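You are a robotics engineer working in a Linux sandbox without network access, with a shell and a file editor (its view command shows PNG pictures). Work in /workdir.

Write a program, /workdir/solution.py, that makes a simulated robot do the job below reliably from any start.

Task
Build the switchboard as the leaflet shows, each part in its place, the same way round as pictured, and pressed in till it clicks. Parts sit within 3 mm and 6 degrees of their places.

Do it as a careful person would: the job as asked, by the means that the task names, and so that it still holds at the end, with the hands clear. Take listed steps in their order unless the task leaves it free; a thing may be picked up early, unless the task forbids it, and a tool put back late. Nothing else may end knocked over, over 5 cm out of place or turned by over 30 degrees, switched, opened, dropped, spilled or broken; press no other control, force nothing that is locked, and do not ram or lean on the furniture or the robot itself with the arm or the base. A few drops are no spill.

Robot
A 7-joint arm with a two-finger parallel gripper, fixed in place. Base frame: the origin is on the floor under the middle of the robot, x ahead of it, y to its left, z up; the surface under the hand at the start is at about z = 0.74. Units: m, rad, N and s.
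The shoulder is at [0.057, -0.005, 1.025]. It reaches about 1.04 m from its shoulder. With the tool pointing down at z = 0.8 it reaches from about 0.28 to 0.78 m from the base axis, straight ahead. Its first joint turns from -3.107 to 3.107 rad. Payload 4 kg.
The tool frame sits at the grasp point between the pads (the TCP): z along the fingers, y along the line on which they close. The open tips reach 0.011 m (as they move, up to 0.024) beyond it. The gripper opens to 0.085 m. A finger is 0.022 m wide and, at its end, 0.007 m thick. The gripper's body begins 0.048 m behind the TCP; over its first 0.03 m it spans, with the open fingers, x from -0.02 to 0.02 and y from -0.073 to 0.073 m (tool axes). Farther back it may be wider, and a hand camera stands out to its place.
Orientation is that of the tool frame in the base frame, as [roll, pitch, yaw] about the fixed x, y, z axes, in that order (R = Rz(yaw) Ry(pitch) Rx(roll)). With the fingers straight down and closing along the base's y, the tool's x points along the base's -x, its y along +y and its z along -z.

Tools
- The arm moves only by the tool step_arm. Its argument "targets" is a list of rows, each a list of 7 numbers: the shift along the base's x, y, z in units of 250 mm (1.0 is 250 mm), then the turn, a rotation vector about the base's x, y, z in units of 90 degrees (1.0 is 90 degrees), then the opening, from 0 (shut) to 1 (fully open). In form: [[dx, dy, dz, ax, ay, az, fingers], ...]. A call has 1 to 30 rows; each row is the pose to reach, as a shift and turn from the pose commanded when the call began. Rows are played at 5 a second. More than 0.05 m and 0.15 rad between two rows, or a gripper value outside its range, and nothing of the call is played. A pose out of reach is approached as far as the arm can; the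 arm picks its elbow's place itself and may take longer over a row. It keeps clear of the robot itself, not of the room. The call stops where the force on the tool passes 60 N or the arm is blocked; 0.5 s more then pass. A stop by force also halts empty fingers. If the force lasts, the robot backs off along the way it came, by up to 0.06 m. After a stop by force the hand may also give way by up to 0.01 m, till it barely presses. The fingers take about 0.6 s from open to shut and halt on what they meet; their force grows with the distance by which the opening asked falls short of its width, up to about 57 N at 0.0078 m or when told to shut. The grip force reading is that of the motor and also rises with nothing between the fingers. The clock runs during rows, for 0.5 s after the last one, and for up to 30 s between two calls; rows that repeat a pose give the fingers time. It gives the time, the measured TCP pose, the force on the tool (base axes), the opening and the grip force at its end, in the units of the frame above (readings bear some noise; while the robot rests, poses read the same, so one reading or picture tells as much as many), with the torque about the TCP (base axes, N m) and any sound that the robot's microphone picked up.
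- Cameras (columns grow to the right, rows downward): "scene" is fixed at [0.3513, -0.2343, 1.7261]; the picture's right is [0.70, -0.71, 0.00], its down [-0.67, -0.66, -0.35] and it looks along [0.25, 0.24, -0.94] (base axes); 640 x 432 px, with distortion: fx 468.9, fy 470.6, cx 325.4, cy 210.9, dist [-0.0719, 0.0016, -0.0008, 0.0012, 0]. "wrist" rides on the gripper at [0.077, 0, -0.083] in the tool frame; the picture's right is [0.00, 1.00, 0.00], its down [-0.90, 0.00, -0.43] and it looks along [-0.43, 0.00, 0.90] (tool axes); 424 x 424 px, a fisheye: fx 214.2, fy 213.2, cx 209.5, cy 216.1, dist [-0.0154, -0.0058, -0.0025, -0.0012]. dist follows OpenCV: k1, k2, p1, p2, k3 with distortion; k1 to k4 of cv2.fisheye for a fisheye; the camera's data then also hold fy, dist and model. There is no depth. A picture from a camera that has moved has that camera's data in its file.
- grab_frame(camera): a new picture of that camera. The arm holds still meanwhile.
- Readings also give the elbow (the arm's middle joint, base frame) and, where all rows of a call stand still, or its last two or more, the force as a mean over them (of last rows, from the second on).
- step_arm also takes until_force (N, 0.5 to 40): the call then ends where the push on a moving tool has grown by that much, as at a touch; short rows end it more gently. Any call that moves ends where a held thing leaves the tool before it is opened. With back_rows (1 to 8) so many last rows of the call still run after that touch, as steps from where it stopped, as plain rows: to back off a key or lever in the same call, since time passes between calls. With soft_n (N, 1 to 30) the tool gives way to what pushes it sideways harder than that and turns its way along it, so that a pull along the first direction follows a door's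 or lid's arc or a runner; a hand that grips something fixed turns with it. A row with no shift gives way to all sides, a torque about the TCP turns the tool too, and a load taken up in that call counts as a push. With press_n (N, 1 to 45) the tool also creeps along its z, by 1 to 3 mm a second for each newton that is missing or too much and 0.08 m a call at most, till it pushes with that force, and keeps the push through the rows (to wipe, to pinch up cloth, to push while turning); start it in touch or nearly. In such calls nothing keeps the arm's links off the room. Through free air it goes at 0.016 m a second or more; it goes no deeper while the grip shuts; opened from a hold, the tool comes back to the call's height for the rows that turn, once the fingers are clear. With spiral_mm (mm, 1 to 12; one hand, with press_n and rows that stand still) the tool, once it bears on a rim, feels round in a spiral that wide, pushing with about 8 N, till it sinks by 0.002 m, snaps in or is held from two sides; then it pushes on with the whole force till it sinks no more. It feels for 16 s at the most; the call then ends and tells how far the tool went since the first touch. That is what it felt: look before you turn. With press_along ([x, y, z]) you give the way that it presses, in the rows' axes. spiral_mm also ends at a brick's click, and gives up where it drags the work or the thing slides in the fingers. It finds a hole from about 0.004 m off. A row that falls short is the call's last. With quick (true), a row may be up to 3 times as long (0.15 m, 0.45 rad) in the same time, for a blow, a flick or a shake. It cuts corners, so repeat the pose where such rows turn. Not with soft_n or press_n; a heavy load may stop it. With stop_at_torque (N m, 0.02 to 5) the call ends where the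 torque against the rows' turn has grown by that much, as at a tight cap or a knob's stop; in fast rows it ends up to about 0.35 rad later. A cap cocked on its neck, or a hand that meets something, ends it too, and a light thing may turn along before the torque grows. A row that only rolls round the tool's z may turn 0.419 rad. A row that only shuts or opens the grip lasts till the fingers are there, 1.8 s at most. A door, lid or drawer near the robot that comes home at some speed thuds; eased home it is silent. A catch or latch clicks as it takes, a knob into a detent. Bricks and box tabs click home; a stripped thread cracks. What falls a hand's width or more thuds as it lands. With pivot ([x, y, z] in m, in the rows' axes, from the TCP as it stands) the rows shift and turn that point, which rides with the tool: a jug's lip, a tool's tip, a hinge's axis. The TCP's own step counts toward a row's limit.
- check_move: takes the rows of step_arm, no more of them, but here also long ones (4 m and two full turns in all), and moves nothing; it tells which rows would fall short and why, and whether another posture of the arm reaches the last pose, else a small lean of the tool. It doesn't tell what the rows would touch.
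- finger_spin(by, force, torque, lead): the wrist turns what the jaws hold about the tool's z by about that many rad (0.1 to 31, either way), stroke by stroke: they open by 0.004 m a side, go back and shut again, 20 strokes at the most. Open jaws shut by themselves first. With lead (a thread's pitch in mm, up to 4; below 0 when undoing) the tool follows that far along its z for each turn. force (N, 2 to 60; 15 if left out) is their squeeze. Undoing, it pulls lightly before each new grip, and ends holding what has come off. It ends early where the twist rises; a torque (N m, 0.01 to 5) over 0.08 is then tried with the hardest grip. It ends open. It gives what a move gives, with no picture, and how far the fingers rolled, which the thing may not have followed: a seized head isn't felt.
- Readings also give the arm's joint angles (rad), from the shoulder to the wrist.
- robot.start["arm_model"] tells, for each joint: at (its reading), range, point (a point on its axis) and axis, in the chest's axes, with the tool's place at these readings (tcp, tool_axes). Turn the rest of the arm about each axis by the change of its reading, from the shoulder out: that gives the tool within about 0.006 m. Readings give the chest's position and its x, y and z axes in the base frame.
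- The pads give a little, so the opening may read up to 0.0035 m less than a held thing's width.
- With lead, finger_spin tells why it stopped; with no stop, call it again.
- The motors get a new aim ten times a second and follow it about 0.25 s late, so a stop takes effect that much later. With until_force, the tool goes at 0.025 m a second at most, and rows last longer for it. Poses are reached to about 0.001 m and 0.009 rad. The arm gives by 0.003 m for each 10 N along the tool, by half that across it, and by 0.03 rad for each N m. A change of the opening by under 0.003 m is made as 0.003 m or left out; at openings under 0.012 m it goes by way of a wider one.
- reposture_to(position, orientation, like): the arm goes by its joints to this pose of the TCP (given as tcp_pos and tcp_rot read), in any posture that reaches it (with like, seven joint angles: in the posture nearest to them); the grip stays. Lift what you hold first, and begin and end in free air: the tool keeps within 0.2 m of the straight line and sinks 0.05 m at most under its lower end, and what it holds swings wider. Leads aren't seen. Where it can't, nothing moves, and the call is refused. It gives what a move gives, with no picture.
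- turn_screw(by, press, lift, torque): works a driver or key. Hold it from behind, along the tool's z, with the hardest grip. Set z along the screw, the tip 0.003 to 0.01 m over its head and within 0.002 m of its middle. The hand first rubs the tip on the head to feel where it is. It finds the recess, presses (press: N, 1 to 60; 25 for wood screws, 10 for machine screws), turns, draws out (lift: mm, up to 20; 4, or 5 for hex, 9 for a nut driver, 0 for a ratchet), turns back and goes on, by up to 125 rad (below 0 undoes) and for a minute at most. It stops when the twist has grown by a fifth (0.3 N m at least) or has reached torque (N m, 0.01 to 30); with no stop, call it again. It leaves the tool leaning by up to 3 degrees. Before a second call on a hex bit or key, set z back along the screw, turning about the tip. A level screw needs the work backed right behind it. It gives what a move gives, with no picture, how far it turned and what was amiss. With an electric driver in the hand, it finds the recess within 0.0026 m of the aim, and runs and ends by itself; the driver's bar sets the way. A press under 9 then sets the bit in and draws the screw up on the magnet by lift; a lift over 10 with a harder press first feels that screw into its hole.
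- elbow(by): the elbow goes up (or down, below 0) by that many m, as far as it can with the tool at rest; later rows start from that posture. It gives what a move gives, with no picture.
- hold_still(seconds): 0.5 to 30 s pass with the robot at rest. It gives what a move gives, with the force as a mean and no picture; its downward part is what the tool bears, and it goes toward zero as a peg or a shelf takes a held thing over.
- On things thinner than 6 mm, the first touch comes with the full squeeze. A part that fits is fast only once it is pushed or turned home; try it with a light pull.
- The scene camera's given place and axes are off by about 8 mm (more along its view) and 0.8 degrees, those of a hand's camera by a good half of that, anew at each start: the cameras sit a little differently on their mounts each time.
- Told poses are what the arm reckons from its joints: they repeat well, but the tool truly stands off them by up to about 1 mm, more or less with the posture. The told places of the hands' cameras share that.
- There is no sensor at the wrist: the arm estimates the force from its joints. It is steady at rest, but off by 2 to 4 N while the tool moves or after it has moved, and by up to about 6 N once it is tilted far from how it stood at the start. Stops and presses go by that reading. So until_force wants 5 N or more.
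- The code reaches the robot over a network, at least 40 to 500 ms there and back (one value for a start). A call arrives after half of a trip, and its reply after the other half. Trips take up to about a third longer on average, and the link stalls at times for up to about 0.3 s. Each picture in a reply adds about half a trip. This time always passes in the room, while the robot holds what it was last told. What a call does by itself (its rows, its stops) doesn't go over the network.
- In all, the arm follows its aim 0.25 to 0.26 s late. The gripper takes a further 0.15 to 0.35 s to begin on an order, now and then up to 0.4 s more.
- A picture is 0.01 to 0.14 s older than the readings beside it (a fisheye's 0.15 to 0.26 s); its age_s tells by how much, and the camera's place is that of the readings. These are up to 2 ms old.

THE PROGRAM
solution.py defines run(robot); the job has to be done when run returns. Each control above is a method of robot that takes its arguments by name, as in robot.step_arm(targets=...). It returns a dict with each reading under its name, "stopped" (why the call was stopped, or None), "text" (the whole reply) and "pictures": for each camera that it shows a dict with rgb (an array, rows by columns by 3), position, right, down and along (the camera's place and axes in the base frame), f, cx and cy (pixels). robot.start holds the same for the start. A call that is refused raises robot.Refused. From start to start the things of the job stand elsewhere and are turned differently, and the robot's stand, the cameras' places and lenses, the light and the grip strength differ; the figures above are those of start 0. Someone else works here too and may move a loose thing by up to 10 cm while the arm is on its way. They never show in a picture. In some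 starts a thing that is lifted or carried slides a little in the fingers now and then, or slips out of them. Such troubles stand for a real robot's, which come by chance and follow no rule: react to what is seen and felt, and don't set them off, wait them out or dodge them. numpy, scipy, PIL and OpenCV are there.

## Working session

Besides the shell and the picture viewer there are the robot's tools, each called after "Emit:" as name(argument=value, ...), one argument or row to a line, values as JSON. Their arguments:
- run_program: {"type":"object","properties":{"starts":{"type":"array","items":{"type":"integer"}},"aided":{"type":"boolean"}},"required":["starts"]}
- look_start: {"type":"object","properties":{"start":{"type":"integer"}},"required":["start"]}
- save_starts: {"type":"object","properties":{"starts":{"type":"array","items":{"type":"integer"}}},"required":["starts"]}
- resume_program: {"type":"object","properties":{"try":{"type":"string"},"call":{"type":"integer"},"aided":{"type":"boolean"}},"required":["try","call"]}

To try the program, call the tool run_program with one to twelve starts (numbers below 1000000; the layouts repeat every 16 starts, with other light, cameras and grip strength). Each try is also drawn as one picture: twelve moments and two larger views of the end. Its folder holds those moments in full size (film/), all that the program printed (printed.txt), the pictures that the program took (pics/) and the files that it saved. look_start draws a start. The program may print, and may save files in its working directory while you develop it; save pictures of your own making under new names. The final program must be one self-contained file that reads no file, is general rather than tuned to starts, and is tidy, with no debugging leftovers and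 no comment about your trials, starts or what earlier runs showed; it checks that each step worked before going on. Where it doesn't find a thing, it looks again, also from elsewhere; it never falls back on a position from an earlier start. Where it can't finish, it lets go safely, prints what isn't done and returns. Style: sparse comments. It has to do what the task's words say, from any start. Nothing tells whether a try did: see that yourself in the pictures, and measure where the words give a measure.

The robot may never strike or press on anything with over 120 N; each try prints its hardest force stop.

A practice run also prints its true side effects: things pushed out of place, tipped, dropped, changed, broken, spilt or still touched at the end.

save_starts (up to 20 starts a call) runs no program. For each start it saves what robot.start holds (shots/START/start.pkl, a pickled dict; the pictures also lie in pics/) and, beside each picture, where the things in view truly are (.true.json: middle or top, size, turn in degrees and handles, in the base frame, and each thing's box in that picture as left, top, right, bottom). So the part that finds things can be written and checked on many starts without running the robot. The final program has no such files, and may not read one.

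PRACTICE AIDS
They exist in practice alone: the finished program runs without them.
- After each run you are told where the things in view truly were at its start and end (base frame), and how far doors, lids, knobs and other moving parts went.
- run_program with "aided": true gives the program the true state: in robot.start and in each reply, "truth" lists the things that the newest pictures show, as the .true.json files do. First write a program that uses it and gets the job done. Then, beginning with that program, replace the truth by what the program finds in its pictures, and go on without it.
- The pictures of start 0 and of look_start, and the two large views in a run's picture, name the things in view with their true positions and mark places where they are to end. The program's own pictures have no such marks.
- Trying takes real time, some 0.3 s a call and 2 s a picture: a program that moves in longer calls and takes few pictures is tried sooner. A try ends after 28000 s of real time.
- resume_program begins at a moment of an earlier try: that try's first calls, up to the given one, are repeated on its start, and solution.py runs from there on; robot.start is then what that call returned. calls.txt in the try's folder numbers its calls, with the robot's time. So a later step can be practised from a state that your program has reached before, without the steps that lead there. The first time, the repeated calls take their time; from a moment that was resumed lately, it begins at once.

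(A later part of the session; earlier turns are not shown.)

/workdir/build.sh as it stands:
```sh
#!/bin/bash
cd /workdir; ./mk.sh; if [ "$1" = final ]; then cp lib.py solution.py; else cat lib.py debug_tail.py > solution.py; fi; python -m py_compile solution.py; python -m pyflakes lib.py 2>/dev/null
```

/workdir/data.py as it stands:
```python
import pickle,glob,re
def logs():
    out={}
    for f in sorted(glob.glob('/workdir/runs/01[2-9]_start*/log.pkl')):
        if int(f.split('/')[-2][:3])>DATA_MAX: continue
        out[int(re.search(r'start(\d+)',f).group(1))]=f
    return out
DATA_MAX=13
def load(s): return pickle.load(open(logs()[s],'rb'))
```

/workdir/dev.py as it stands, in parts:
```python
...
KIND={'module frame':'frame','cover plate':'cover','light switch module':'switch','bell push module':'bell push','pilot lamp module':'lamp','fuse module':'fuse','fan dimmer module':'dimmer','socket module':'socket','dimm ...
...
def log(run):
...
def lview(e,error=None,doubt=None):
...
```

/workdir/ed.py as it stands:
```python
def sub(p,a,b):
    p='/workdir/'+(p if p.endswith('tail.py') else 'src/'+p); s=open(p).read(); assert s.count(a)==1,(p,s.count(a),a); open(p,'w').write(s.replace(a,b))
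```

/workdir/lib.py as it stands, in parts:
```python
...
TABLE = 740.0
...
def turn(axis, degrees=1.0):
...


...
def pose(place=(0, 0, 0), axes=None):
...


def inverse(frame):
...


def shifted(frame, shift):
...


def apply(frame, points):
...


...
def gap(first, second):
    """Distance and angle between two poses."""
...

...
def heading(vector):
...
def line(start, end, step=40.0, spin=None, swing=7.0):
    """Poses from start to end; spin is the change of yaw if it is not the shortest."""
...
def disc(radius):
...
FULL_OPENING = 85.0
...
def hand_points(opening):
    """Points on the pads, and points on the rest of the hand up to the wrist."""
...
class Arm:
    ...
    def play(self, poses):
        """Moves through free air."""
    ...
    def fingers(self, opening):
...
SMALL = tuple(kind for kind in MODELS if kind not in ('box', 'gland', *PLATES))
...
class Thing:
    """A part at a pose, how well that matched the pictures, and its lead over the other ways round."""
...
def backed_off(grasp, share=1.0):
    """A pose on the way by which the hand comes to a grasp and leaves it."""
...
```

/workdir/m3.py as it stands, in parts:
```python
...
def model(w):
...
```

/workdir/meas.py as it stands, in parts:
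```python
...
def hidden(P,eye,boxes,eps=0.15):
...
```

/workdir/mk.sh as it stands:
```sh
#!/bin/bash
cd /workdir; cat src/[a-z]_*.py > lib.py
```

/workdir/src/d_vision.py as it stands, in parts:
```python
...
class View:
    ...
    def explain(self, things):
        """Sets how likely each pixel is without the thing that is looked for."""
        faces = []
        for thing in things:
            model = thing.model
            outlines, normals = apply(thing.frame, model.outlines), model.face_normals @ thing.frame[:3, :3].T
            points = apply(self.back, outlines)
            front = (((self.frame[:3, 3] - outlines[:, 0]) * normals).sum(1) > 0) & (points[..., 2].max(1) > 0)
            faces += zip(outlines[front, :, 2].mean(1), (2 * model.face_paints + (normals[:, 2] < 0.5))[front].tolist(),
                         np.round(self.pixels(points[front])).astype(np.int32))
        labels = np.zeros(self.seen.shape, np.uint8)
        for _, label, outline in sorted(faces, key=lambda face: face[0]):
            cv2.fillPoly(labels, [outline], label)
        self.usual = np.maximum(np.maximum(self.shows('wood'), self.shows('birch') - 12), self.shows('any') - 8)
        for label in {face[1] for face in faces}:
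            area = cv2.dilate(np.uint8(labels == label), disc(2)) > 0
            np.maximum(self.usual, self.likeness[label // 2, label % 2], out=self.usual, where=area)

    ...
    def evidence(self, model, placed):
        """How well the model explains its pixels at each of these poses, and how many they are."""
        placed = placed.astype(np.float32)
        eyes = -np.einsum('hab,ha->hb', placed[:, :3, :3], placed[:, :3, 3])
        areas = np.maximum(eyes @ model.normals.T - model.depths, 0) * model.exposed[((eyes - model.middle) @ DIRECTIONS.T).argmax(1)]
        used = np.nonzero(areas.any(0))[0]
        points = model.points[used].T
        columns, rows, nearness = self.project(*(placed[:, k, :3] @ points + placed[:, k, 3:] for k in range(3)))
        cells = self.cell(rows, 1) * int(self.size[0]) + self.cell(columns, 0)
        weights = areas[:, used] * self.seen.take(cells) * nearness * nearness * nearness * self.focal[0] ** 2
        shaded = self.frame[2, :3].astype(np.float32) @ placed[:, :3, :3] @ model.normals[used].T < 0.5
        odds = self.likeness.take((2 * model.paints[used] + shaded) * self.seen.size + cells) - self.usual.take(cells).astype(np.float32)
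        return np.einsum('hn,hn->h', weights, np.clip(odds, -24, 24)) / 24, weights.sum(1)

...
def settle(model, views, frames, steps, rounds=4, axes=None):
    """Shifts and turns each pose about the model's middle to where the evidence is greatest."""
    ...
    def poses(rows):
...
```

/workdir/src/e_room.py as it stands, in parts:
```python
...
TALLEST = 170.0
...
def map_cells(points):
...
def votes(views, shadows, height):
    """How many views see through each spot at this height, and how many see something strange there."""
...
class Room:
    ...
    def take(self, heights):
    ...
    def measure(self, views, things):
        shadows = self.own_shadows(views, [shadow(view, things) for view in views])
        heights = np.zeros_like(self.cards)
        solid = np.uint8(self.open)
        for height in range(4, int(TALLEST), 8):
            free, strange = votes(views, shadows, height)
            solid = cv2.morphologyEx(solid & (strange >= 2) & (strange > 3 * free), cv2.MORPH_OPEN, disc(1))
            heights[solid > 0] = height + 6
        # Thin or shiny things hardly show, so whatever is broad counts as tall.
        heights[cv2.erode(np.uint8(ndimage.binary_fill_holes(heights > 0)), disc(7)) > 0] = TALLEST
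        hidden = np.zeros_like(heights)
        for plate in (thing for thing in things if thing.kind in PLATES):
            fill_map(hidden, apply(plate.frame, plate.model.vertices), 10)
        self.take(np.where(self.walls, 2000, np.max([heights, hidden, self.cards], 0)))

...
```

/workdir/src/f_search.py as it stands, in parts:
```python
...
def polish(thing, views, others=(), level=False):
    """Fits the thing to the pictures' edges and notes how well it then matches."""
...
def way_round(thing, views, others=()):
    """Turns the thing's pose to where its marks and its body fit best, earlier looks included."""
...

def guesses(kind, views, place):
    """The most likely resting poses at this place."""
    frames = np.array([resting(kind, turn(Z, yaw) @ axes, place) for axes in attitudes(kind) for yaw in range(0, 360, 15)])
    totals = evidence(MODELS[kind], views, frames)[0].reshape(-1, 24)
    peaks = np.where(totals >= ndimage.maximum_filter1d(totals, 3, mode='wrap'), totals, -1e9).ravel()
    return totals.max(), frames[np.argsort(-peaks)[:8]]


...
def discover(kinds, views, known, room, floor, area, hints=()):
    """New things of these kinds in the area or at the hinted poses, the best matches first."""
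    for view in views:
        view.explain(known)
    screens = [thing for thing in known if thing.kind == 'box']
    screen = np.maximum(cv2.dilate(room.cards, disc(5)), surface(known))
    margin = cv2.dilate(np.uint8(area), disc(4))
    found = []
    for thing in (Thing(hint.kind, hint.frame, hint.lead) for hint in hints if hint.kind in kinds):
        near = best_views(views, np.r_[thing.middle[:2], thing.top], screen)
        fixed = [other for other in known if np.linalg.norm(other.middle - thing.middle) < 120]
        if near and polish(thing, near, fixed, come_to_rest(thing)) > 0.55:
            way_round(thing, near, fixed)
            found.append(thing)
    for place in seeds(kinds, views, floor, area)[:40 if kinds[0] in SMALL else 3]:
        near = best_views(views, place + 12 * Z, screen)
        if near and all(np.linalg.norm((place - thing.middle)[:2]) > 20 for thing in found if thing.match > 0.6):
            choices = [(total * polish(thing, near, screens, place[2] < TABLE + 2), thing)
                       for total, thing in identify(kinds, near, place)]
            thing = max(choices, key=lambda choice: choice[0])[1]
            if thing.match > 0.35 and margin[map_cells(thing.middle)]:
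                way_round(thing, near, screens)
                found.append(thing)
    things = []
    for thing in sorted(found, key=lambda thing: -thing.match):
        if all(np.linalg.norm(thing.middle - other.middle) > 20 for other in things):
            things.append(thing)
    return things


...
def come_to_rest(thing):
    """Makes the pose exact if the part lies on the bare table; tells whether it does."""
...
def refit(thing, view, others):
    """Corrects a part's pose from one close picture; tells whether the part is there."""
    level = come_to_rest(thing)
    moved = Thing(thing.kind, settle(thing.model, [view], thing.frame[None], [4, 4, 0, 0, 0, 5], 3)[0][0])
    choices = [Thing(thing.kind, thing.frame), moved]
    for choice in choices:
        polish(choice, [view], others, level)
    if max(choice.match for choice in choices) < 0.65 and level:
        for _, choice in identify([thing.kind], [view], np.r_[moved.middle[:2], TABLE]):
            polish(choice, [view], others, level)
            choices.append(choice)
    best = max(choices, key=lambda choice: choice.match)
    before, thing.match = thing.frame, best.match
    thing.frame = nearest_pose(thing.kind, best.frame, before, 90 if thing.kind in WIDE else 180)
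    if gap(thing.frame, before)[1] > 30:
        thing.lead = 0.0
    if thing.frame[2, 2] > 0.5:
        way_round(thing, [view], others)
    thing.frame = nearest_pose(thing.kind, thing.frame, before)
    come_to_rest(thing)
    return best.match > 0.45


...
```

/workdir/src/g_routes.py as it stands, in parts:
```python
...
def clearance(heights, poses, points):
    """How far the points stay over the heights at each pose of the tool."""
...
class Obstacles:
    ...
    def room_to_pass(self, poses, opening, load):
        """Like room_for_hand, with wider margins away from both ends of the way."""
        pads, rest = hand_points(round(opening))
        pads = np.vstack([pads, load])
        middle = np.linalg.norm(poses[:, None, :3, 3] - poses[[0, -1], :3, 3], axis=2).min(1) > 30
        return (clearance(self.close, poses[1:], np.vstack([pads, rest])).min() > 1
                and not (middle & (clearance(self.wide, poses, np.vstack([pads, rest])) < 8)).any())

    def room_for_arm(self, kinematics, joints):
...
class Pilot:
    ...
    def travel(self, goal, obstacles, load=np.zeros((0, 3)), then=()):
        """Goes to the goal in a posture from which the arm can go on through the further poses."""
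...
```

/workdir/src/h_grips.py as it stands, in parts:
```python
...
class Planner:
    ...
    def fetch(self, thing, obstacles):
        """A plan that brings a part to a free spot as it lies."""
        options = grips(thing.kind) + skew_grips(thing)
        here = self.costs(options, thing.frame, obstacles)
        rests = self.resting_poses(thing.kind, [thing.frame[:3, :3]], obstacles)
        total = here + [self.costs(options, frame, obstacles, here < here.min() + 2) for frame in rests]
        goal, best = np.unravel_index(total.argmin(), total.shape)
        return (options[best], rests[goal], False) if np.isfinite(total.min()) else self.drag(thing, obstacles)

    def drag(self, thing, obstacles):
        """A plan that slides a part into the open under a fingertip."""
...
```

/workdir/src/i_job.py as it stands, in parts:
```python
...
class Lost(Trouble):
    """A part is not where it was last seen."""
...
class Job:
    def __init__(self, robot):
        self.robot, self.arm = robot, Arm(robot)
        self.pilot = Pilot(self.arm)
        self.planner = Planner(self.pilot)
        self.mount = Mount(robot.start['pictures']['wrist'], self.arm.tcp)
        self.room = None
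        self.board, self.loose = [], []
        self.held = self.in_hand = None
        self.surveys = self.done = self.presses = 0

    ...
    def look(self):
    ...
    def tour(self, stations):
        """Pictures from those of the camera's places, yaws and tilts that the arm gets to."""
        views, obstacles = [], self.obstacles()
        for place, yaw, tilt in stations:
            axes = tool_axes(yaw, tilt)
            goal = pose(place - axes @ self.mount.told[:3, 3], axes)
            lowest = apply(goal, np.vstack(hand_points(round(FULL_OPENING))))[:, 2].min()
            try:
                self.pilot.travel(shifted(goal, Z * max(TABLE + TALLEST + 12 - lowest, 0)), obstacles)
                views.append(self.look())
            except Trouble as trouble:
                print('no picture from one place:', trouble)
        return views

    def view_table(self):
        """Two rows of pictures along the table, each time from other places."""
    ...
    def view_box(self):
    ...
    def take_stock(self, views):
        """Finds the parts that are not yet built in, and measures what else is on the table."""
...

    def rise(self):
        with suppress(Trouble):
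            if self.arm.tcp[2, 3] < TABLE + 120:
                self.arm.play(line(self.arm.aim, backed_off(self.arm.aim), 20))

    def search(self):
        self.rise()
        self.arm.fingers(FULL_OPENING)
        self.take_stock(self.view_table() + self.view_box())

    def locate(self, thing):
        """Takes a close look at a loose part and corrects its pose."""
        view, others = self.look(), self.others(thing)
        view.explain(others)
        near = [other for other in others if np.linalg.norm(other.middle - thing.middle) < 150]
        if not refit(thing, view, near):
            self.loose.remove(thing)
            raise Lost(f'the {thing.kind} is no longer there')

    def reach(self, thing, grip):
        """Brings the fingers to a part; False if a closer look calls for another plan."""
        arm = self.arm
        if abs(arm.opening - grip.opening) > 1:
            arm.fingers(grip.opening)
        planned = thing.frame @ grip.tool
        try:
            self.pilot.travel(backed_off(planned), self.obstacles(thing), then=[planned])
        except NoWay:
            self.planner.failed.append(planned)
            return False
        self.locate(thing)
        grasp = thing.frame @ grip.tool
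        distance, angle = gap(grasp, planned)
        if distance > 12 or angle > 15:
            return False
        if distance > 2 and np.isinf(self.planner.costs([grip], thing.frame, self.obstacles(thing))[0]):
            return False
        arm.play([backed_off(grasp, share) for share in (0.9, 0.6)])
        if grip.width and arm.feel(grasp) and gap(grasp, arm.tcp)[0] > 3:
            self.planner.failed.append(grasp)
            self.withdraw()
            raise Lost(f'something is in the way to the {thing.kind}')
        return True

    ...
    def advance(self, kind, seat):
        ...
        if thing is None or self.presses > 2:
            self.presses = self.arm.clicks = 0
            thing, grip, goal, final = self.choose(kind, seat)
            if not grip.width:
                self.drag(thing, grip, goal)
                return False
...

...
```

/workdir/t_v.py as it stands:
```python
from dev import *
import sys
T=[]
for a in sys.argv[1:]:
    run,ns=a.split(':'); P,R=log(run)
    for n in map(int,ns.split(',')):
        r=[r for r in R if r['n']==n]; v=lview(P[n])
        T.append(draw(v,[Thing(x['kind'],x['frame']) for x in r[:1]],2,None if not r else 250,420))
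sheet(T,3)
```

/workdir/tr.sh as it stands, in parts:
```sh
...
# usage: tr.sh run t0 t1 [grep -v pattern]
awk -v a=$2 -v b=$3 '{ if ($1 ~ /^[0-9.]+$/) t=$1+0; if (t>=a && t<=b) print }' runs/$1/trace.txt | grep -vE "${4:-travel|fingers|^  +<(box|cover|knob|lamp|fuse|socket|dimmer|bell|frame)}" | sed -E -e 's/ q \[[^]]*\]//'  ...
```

View /workdir/v/a.png

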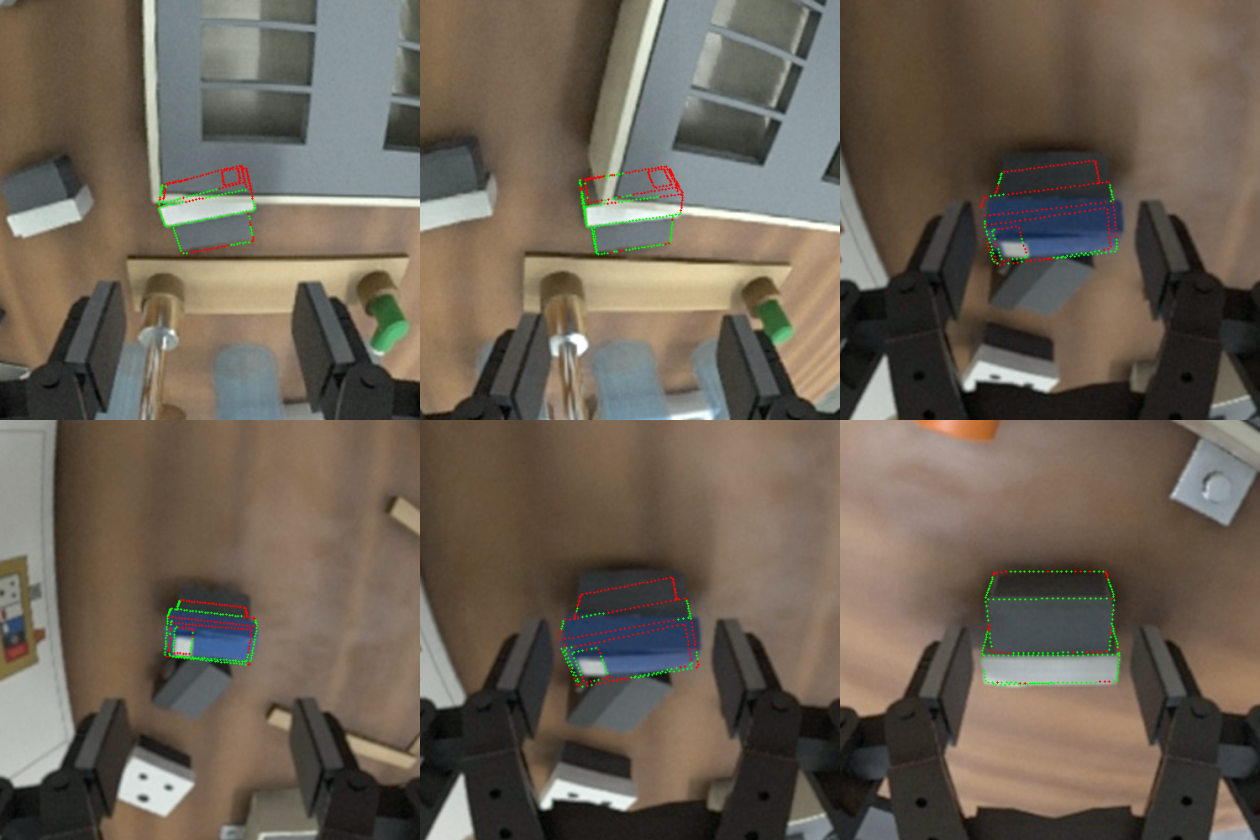

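```bash
cd /workdir; python - <<'E'
from ed import sub
sub('d_vision.py','''        """Sets how likely each pixel is without the thing that is looked for."""
''','''        """Sets how likely each pixel is without the thing that is looked for, and below which height it is hidden."""
''')
sub('d_vision.py',"""            faces += zip(outlines[front, :, 2].mean(1), (2 * model""","""            faces += zip(outlines[front, :, 2], (2 * model""")
sub('d_vision.py',"""        labels = np.zeros(self.seen.shape, np.uint8)
        for _, label, outline in sorted(faces, key=lambda face: face[0]):
            cv2.fillPoly(labels, [outline], label)
""","""        labels, self.covered = np.zeros(self.seen.shape, np.uint8), np.zeros(self.seen.shape, np.float32)
        for heights, label, outline in sorted(faces, key=lambda face: face[0].mean()):
            cv2.fillPoly(labels, [outline], label)
            cv2.fillPoly(self.covered, [outline], heights.min() - 4)
""")
sub('d_vision.py',"""        weights = areas[:, used] * self.seen.take(cells) * nearness * nearness * nearness * self.focal[0] ** 2
        shaded = self.frame[2, :3].astype(np.float32) @ placed[:, :3, :3] @ model.normals[used].T < 0.5
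""","""        upward = self.frame[2].astype(np.float32) @ placed
        visible = self.seen.take(cells) & (upward[:, :3] @ points + upward[:, 3:] > self.covered.take(cells))
        weights = areas[:, used] * visible * nearness * nearness * nearness * self.focal[0] ** 2
        shaded = upward[:, :3] @ model.normals[used].T < 0.5
""")
sub('f_search.py','''def guesses(''','''def leaning(thing, views, others):
    """The thing, or a tilted pose of it if it matches poorly and that one is clearly better."""
    if thing.match > 0.66 or thing.kind not in SMALL:
        return thing
    middle = pose(thing.model.middle)
    starts = [thing.frame @ middle @ pose(axes=turn(axis, 28)) @ inverse(middle) for axis in (X, -X, Y, -Y, 0 * Z)]
    frames, totals = settle(thing.model, views, np.array(starts), [4, 4, 3, 8, 8, 8], 3)
    choices = [Thing(thing.kind, frames[index], thing.lead) for index in np.argsort(-totals)[:2]]
    best = max(choices, key=lambda choice: polish(choice, views, others))
    return best if best.match > thing.match + 0.1 and apply(best.frame, best.model.vertices)[:, 2].min() > TABLE - 4 else thing


def guesses(''')
sub('f_search.py',"""        if near and polish(thing, near, fixed, come_to_rest(thing)) > 0.55:
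""","""        if near and polish(thing, near, fixed, come_to_rest(thing)) > 0.6:
""")
sub('f_search.py',"""            if thing.match > 0.35 and margin[map_cells(thing.middle)]:
                way_round(thing, near, screens)
""","""            if thing.match > 0.35 and margin[map_cells(thing.middle)]:
                thing = leaning(thing, near, screens)
                way_round(thing, near, screens)
""")
sub('f_search.py',"""    best = max(choices, key=lambda choice: choice.match)
    before, thing.match""","""    best = leaning(max(choices, key=lambda choice: choice.match), [view], others)
    before, thing.match""")
sub('e_room.py',"""        # Thin or shiny things hardly show, so whatever is broad counts as tall.
        heights[cv2.erode(np.uint8(ndimage.binary_fill_holes(heights > 0)), disc(7)) > 0] = TALLEST
""","""        # Thin or shiny things hardly show, so whatever is broad counts as tall.
        free, strange = votes(views, shadows, 4)
        broad = cv2.morphologyEx(np.uint8(self.open & (strange > np.maximum(free, 1))), cv2.MORPH_CLOSE, disc(7))
        heights[cv2.dilate(cv2.erode(broad, disc(8)), disc(6)) > 0] = TALLEST
""")
sub('g_routes.py','''        """Like room_for_hand, with wider margins away from both ends of the way."""
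        pads, rest = hand_points(round(opening))
        pads = np.vstack([pads, load])
        middle = np.linalg.norm(poses[:, None, :3, 3] - poses[[0, -1], :3, 3], axis=2).min(1) > 30
        return (clearance(self.close, poses[1:], np.vstack([pads, rest])).min() > 1
                and not (middle & (clearance(self.wide, poses, np.vstack([pads, rest])) < 8)).any())
''','''        """Whether the way is free, with wider margins away from its ends. A tight start has to ease quickly."""
        points = np.vstack([*hand_points(round(opening)), load])
        middle = np.linalg.norm(poses[:, None, :3, 3] - poses[[0, -1], :3, 3], axis=2).min(1) > 30
        for heights, margins in (self.close, 1), (self.wide, np.where(middle, 8, -np.inf)):
            gaps = clearance(heights, poses, points)
            if (gaps < np.minimum(margins, gaps[0] + 6 * np.arange(len(poses)))).any():
                return False
        return True
''')
sub('i_job.py',"""            try:
                self.pilot.travel(shifted(goal, Z * max(TABLE + TALLEST + 12 - lowest, 0)), obstacles)
                views.append(self.look())
            except Trouble as trouble:
                print('no picture from one place:', trouble)
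""","""            with suppress(Trouble):
                self.pilot.travel(shifted(goal, Z * max(TABLE + TALLEST + 12 - lowest, 0)), obstacles)
                if self.arm.opening < FULL_OPENING:
                    self.arm.fingers(FULL_OPENING)
                views.append(self.look())
""")
sub('i_job.py',"""    def rise(self):
        with suppress(Trouble):
            if self.arm.tcp[2, 3] < TABLE + 120:
                self.arm.play(line(self.arm.aim, backed_off(self.arm.aim), 20))

    def search(self):
        self.rise()
        self.arm.fingers(FULL_OPENING)
        self.take_stock(self.view_table() + self.view_box())
""","""    def search(self):
        views = self.view_table() + self.view_box()
        if len(views) > 5:
            self.take_stock(views)
""")
sub('i_job.py',"""        if not refit(thing, view, near):
            self.loose.remove(thing)
            raise Lost(f'the {thing.kind} is no longer there')
""","""        place, frame, match = thing.middle, thing.frame, thing.match
        if refit(thing, view, near):
            return
        if match > 0.65 and any(np.linalg.norm(place - other) < 6 for other in self.missed):
            # It was found here again after such a look, so it is only hard to see from this side.
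            thing.frame, thing.match = frame, match
            return
        self.missed.append(place)
        self.loose.remove(thing)
        raise Lost(f'the {thing.kind} is no longer there')
""")
sub('i_job.py',"self.board, self.loose = [], []","self.board, self.loose, self.missed = [], [], []")
sub('i_job.py',"""            self.presses = self.arm.clicks = 0
            for _ in range(20):""","""            self.presses = self.arm.clicks = 0
            self.missed.clear()
            for _ in range(20):""")
E
./build.sh; cat > t_refit.py <<'E'
from dev import *
import sys
for run in sys.argv[1:]:
    P,R=log(run); out=[]
    for r in R:
        if r['tag']!='refit': continue
        e=P[r['n']]; v=lview(e); t=Thing(r['kind'],r['before'],0.1); O=[Thing(*o) for o in r['others']]; v.explain(O); t0=time.time()
        ok=refit(t,v,[o for o in O if np.linalg.norm(o.middle-t.middle)<150])
        U=[u for u in e['truth'] or [] if KIND.get(u['name'])==t.kind]
        if not U: out.append(f'[{r["n"]} none {t.match:.2f}]'); continue
        u=min(U,key=lambda u:np.linalg.norm(np.array(u['centre'])*1e3-t.middle)); d=np.linalg.norm(np.array(u['centre'])*1e3-t.middle); tilt=np.degrees(np.arccos(min(t.frame[2,2],1)))
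        out.append(f'{t.match*100:.0f}' if ok and d<3 and abs(tilt-u['tilt'])<3 else f'[{r["n"]} {t.kind} m{t.match:.2f} d{d:.1f} tilt {tilt:.0f}/{u["tilt"]} {time.time()-t0:.1f}s]')
    print(run,' '.join(out))
E
export OMP_NUM_THREADS=1; python t_refit.py 018_start42 018_start23 018_start36 & python t_refit.py 018_start16 018_start19 018_start34; wait
```

```text
018_start42 90 90 73 67
018_start23 87 81 73 76 69 69 75 55 76 68 69 68 74 58 80 48 72 [38 switch m0.66 d4.7 tilt 86/85 0.1s] 75 57 81 73 73 68 77 57 92 84 87 90 53 71 67 [72 bell push m0.77 d2.2 tilt 27/31 0.1s] 78 [89 bell push m0.74 d2.3 tilt 27/31 0.1s] 79 [106 bell push m0.77 d2.3 tilt 27/31 0.1s] 79 78 78 [140 bell push m0.78 d1.4 tilt 28/31 0.1s] 79 [157 bell push m0.79 d1.7 tilt 27/31 0.1s] 79
018_start36 90 90 77 76 78 50 78 72 76 66 76 77 77 50 75 67 77 93 84 60 77 70 76 93 78 64 75 84 89 79 60 83 75 95 69 75 70 81 81 87 96 95 72 79 62 [100 lamp m0.42 d0.9 tilt 86/85 0.1s] 67 80 70 92 76 73 69 77 68 77 90 76 91 85 68 83 77
018_start16 89 85 75 70 74 72 75 58 78 71 71 70 73 58 75 78 76 [37 switch m0.67 d3.1 tilt 86/85 0.0s] 77 60 90 84 66 63 82 81 74 57 92 77 61 67 88 83 76 65 74 92 87 66 89 76 84 78 70 [87 switch m0.71 d3.0 tilt 86/85 0.0s] 76 68 64 65 75 67 82 60
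018_start19 93 91 82 89 83 71 82 74 84 83 83 75 90 88 77 [37 switch m0.72 d3.5 tilt 86/85 0.0s] 82 66 97 86 89 [45 bell push m0.85 d4.1 tilt 86/85 0.0s] 53 77 83 75 79 72 91 99 96 74 82 69 78 74 93 84 77 85 74 93 70 72 [88 switch m0.67 d3.7 tilt 86/85 0.0s] 78 79 81 76 [93 switch m0.76 d3.2 tilt 86/85 0.0s] 80 63 69 68 82 83 71 85 75
018_start34 87 86 73 78 72 68 67 61 82 82 70 [29 switch m0.75 d5.8 tilt 86/85 0.0s] 75 62 72 75 73 69 74 60 81 67 70 66 74 63 93 76 90 60 65 72 61 76 83 95 86 67 69 69 73 87 83 72 84 87 66 66 67 51 69 85 76 64
```

```bash
cd /workdir; python t_v.py 018_start34:29,28 018_start19:37,45 018_start23:38 018_start36:100; python - <<'E'
from dev import *
for run,n in ('018_start34',29),('018_start19',37),('018_start19',45),('018_start23',38):
    P,R=log(run); r=[r for r in R if r['n']==n][0]; t=Thing(r['kind'],r['frame']); b=Thing(r['kind'],r['before'])
    u=min(P[n]['truth'],key=lambda u:np.linalg.norm(np.array(u['centre'])*1e3-t.middle)); c=np.array(u['centre'])*1e3
    print((t.middle-c)@P[n]['tcp'][:3,:3],(b.middle-c)@P[n]['tcp'][:3,:3],u['size'],u['yaw'],heading(t.frame[:,0]))
E
```

```text
[-3.48 -0.97  4.08] [-0.83 -0.07  1.37] [0.022, 0.044, 0.035] -45.0 -49.886523374505686
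[-2.05 -0.79  2.64] [-0.96 -0.4   1.51] [0.022, 0.044, 0.035] -45.0 -46.647372117609194
[-2.68 -0.61  2.03] [-1.58 -0.41  1.37] [0.022, 0.044, 0.035] 123.0 122.59170678481513
[-2.61 -2.5   3.2 ] [ 0.   -0.3   0.52] [0.022, 0.044, 0.035] -45.0 -51.72993766746293
```

View /workdir/v/a.png

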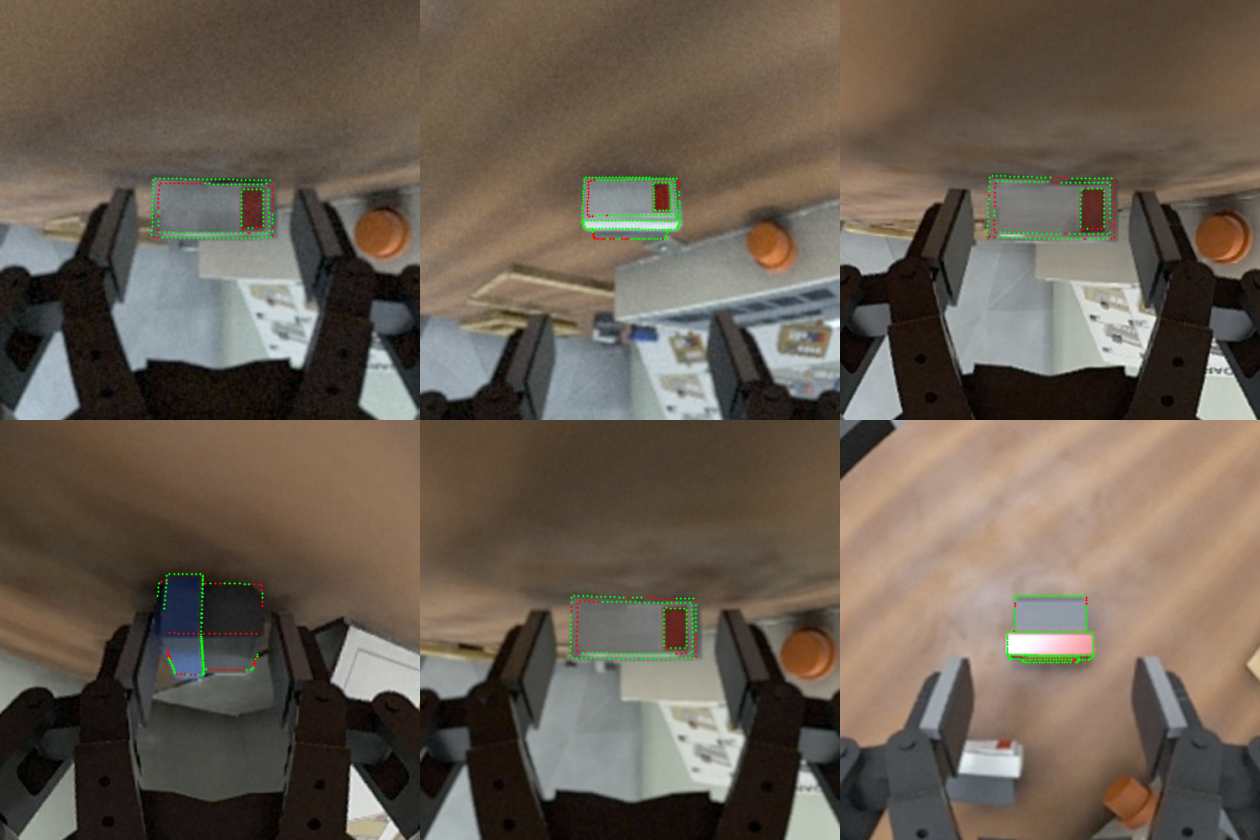

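```bash
cd /workdir; python - <<'E'
from ed import sub
sub('f_search.py',"return best.match > 0.45","return best.match > 0.38")
sub('i_job.py',"""        grasp = thing.frame @ grip.tool
        try:
            self.locate(thing)
            distance, angle = gap(thing.frame @ grip.tool, grasp)
            if distance > 4 or angle > 10:
                return False
            arm.fingers(0)
""","""        frame, grasp = thing.frame, thing.frame @ grip.tool
        try:
            self.locate(thing)
            distance, angle = gap(thing.frame @ grip.tool, grasp)
            if distance > 7 or angle > 12:
                return False
            thing.frame = frame
            arm.fingers(0)
""")
E
./build.sh; rm rooms.pkl; python t_none.py
```

```text
16 switch [799. 324. 751.] att 2 yaw -60  cost 5.2 yaw -160 lean [-0. 35.  0.] w 42 z 769 to [407. 193.] 1.2
16 switch [ 867. -223.  751.] att 2 yaw -70  cost 4.5 yaw 20 lean [ -0. -35.   0.] w 36 z 770 to [438. 195.] 1.0
42 switch [624. 315. 751.] att 2 yaw 102  cost 0.0 yaw 90 lean [  0. -20.   0.] w 0 z 789 to [521. 332.] 1.3
42 switch [ 899. -206.  751.] att 1 yaw -8  cost 0.0 yaw -168 lean [ 9. 30.  0.] w 0 z 790 to [ 795. -254.] 1.2
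19 switch [ 706. -421.  751.] att 2 yaw 71  cost 5.5 yaw -90 lean [ -0. -25.   0.] w 50 z 766 to [438.  98.] 1.1
19 knob [ 890. -300.  748.] att 0 yaw -72  cost 0.0 yaw 127 lean [-38.  22.   0.] w 0 z 780 to [ 856. -320.] 1.4
27 switch [760.   8. 751.] att 2 yaw -178  cost 4.7 yaw -170 lean [-0. 15.  0.] w 46 z 772 to [421. 187.] 1.1
34 switch [664. 127. 757.] att 0 yaw 9  cost 6.3 yaw 180 lean [ 0. -5.  0.] w 48 z 783 to [422. 204.] 1.4
37 fuse [ 797. -192.  751.] att 1 yaw 141  cost 4.0 yaw -140 lean [ 0. 15.  0.] w 40 z 769 to [411. 191.] 2.0
23 dimmer [ 867. -313.  761.] att 0 yaw -20  cost 0.0 yaw 78 lean [-30.  10.   0.] w 0 z 808 to [ 817. -363.] 2.0
29 dimmer [ 807. -407.  761.] att 0 yaw 1  cost 5.5 yaw -70 lean [ -0. -35.   0.] w 56 z 774 to [422. 104.] 1.7
29 knob [ 848. -312.  748.] att 0 yaw 139  cost 5.7 yaw 20 lean [ -0. -35.   0.] w 24 z 771 to [422. 104.] 1.1
36 switch [673. 208. 751.] att 2 yaw 25  cost 18.6 yaw -129 lean [-12.   5.   0.] w 54 z 774 to [436. 107.] 1.5
36 switch [ 877. -303.  751.] att 2 yaw -12  cost 0.0 yaw 90 lean [-30.   0.   0.] w 0 z 787 to [ 807. -356.] 1.3
38 switch [ 885. -308.  751.] att 2 yaw 135  cost 0.0 yaw 110 lean [-29.  21.   0.] w 0 z 789 to [ 786. -346.] 1.5
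38 knob [ 878. -374.  748.] att 0 yaw 135  cost 5.7 yaw 150 lean [-0. 35.  0.] w 24 z 771 to [422. 104.] 1.2
40 switch [ 870. -215.  751.] att 2 yaw -72  cost 7.3 yaw 20 lean [ -0. -35.   0.] w 36 z 769 to [436. 196.] 1.1
47 switch [691. 301. 751.] att 2 yaw -106  cost 4.9 yaw 170 lean [-0.  5.  0.] w 38 z 770 to [437. 210.] 1.6
47 switch [850. 308. 751.] att 1 yaw 79  cost 0.0 yaw -93 lean [30. 10.  0.] w 0 z 789 to [798. 340.] 1.5
```

View /workdir/v/a.png

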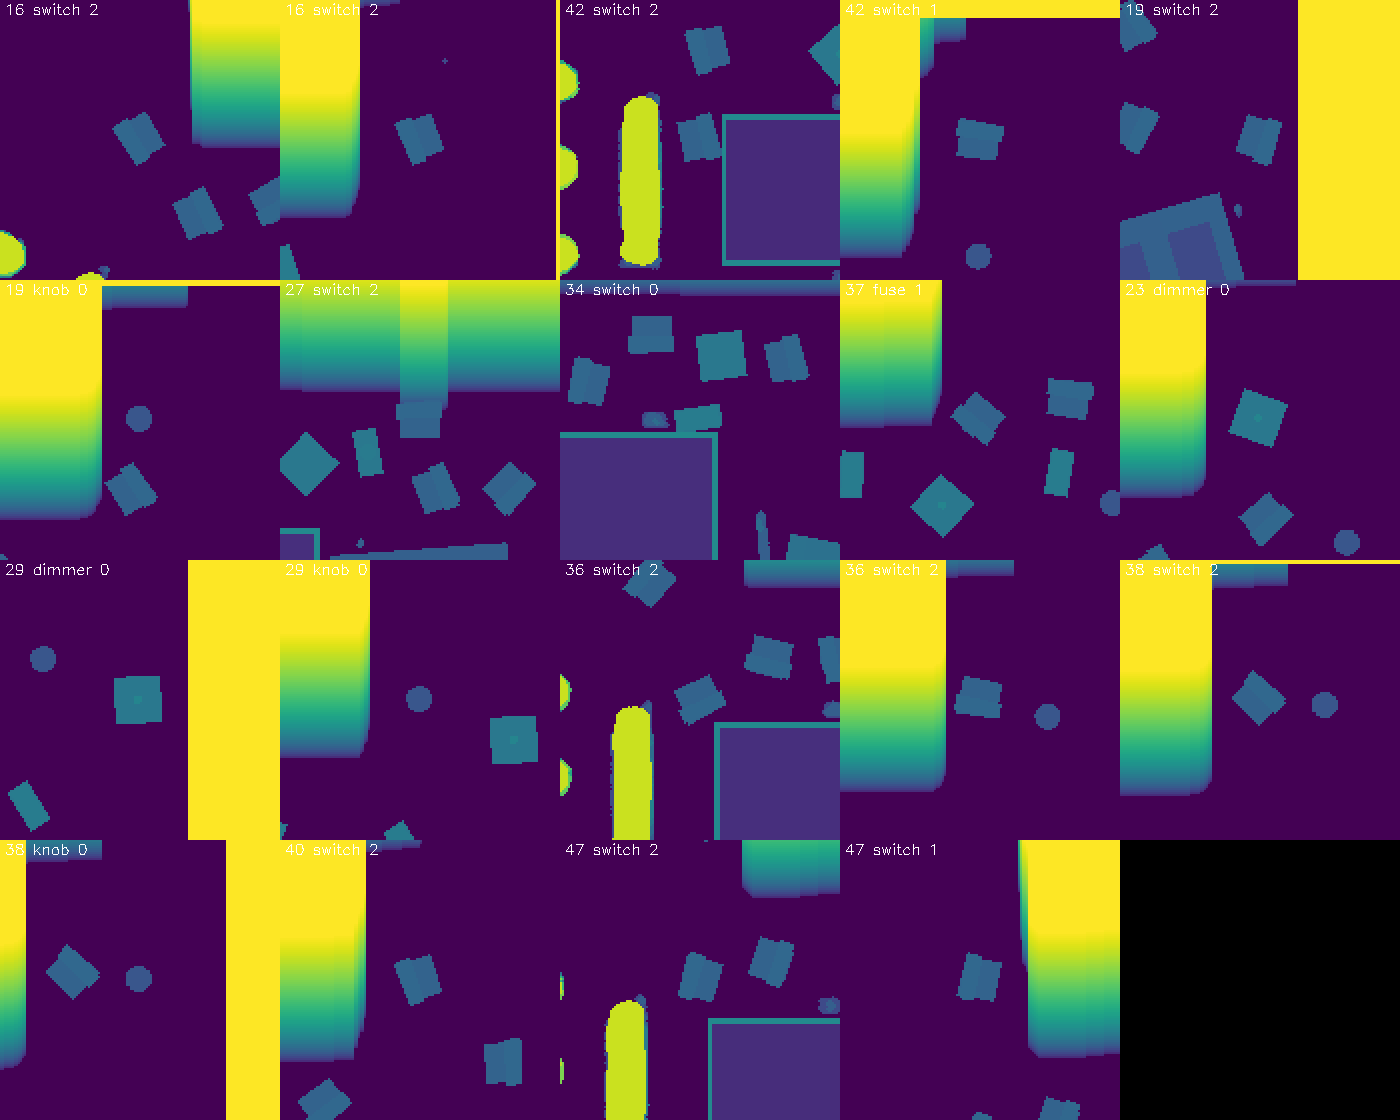

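```bash
cd /workdir; for r in 19 23 36; do grep -A9 " drag " runs/018_start$r/trace.txt | grep -v "fingers\|travel" | sed -E -e 's/ q \[[^]]*\]//' -e 's/-> None//' -e 's/\([0-9.]+s\)//'  -e 's/(refit(_held)?) <[^>]*>/\1/' -e 's/  +/ /g' | cut -c1-200; echo; done; grep -h "skew" runs/018*/trace.txt | grep pick | cut -c1-160
```

```text
1105.3 drag <knob [889.8, -300.0, 747.5] up[0.0, 0.0, 1.0] yaw 132 m 0.86> <grip z w0 o0 c0.0> [803.2,-350.0,740.0 y132 l0,0]
1111.2 refit -> True <knob [890.1, -299.2, 747.5] up[0.0, 0.0, 1.0] yaw 132 m 0.87> pic 100 TRUE d [-2.1, -1.8, -0.5] yaw -76.0 tilt 0 lead 0.00 
1114.9 feel [879.9,-299.2,776.1 y90 l-40,0] 5 -> False tcp [880.0,-298.5,777.3 y90 l-40,0] F [-0.0, 0.0, 2.0] w 0.0 clicks 0 
1119.0 push 8 tcp [797.2,-347.7,776.9 y90 l-41,0] F [3.0, 4.0, 9.0] w 0.0 clicks 0 
1120.4 choose knob [611.3,55.7,797.4 y-90 l0,-0] -> <knob [803.5, -349.2, 747.5] up[0.0, 0.0, 1.0] yaw 132 m 0.87> <grip y w24.0 o38.0 c1.0> [422.0,104.0,740.0 y90 l0,0] False 
1120.4 pick <knob [803.5, -349.2, 747.5] up[0.0, 0.0, 1.0] yaw 132 m 0.87> <grip y w24.0 o38.0 c1.0>
1127.9 refit -> True <knob [802.7, -349.2, 747.5] up[0.0, 0.0, 1.0] yaw 132 m 0.85> pic 101 TRUE d [0.3, 0.2, -0.5] yaw -76.0 tilt 0 lead 0.00 


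 572.4 drag <switch [876.8, -302.9, 750.6] up[1.0, 0.0, 0.07] yaw -11 m 0.77> <grip z w0 o0 c0.0> [807.3,-356.3,749.3 y-11 l10,0]
 577.6 refit -> True <switch [877.1, -302.7, 750.6] up[1.0, 0.0, 0.07] yaw -11 m 0.77> pic 76 TRUE d [-0.1, -0.3, 0.4] yaw -13.0 tilt 85 lead 0.15 
 581.2 feel [871.0,-302.6,785.1 y90 l-30,-0] 5 -> False tcp [870.6,-302.9,784.1 y90 l-30,0] F [2.0, 0.0, -1.0] w 0.0 clicks 0 
 585.1 push 8 tcp [786.2,-354.6,784.2 y90 l-31,-0] F [2.0, -2.0, 9.0] w 0.0 clicks 0 
 586.5 choose switch [610.7,89.1,765.7 y-90 l-0,0] -> <switch [790.5, -352.7, 750.6] up[1.0, 0.0, 0.07] yaw -11 m 0.77> <grip y w44.3 o58.3 c0.6> [394.0,182.0,740.0 y-90 l0,0] False 
 586.5 pick <switch [790.5, -352.7, 750.6] up[1.0, 0.0, 0.07] yaw -11 m 0.77> <grip y w44.3 o58.3 c0.6>
 593.5 refit -> True <switch [782.0, -353.2, 750.6] up[1.0, 0.0, 0.07] yaw -12 m 0.85> pic 77 TRUE d [1.0, 0.2, 0.4] yaw -13.0 tilt 85 lead 0.15 

 401.4 pick  <switch [799.0, 323.8, 750.6] up[1.0, 0.0, 0.07] yaw -60 m 0.86> <grip z w42 o51 c5.1 skew>
 827.5 pick  <switch [866.7, -222.8, 750.6] up[1.0, 0.0, 0.07] yaw -70 m 0.75> <grip z w36 o45 c4.5 skew>
 932.7 pick  <switch [705.4, -420.5, 750.6] up[1.0, 0.0, 0.07] yaw 72 m 0.86> <grip y w50 o59 c5.3 skew>
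 609.4 pick  <dimmer [866.8, -313.9, 761.0] up[0.0, 0.0, 1.0] yaw 161 m 0.81> <grip x w64 o73 c25.0 skew>
 955.8 pick  <switch [664.8, 126.6, 757.5] up[0.0, 0.0, 1.0] yaw 9 m 0.54> <grip y w44 o53 c5.8 skew>
 110.4 pick  <switch [673.7, 207.0, 750.6] up[1.0, 0.0, 0.07] yaw 25 m 0.80> <grip y w46 o55 c3.2 skew>
 108.4 pick  <switch [624.7, 315.5, 750.6] up[1.0, 0.0, 0.07] yaw 102 m 0.80> <grip y w48 o57 c8.2 skew>
 162.8 pick  <switch [624.4, 315.1, 750.6] up[1.0, 0.0, 0.07] yaw 101 m 0.75> <grip y w48 o57 c11.1 skew>
```

```bash
cd /workdir; python - <<'E'
from ed import sub
sub('h_grips.py',"""        return (options[best], rests[goal], False) if np.isfinite(total.min()) else self.drag(thing, obstacles)
""","""        plan = (options[best], rests[goal], False) if np.isfinite(total.min()) else None
        return plan if plan and here[best] < 12 else self.drag(thing, obstacles) or plan
""")
E
./build.sh
```

```text
(no output)
```

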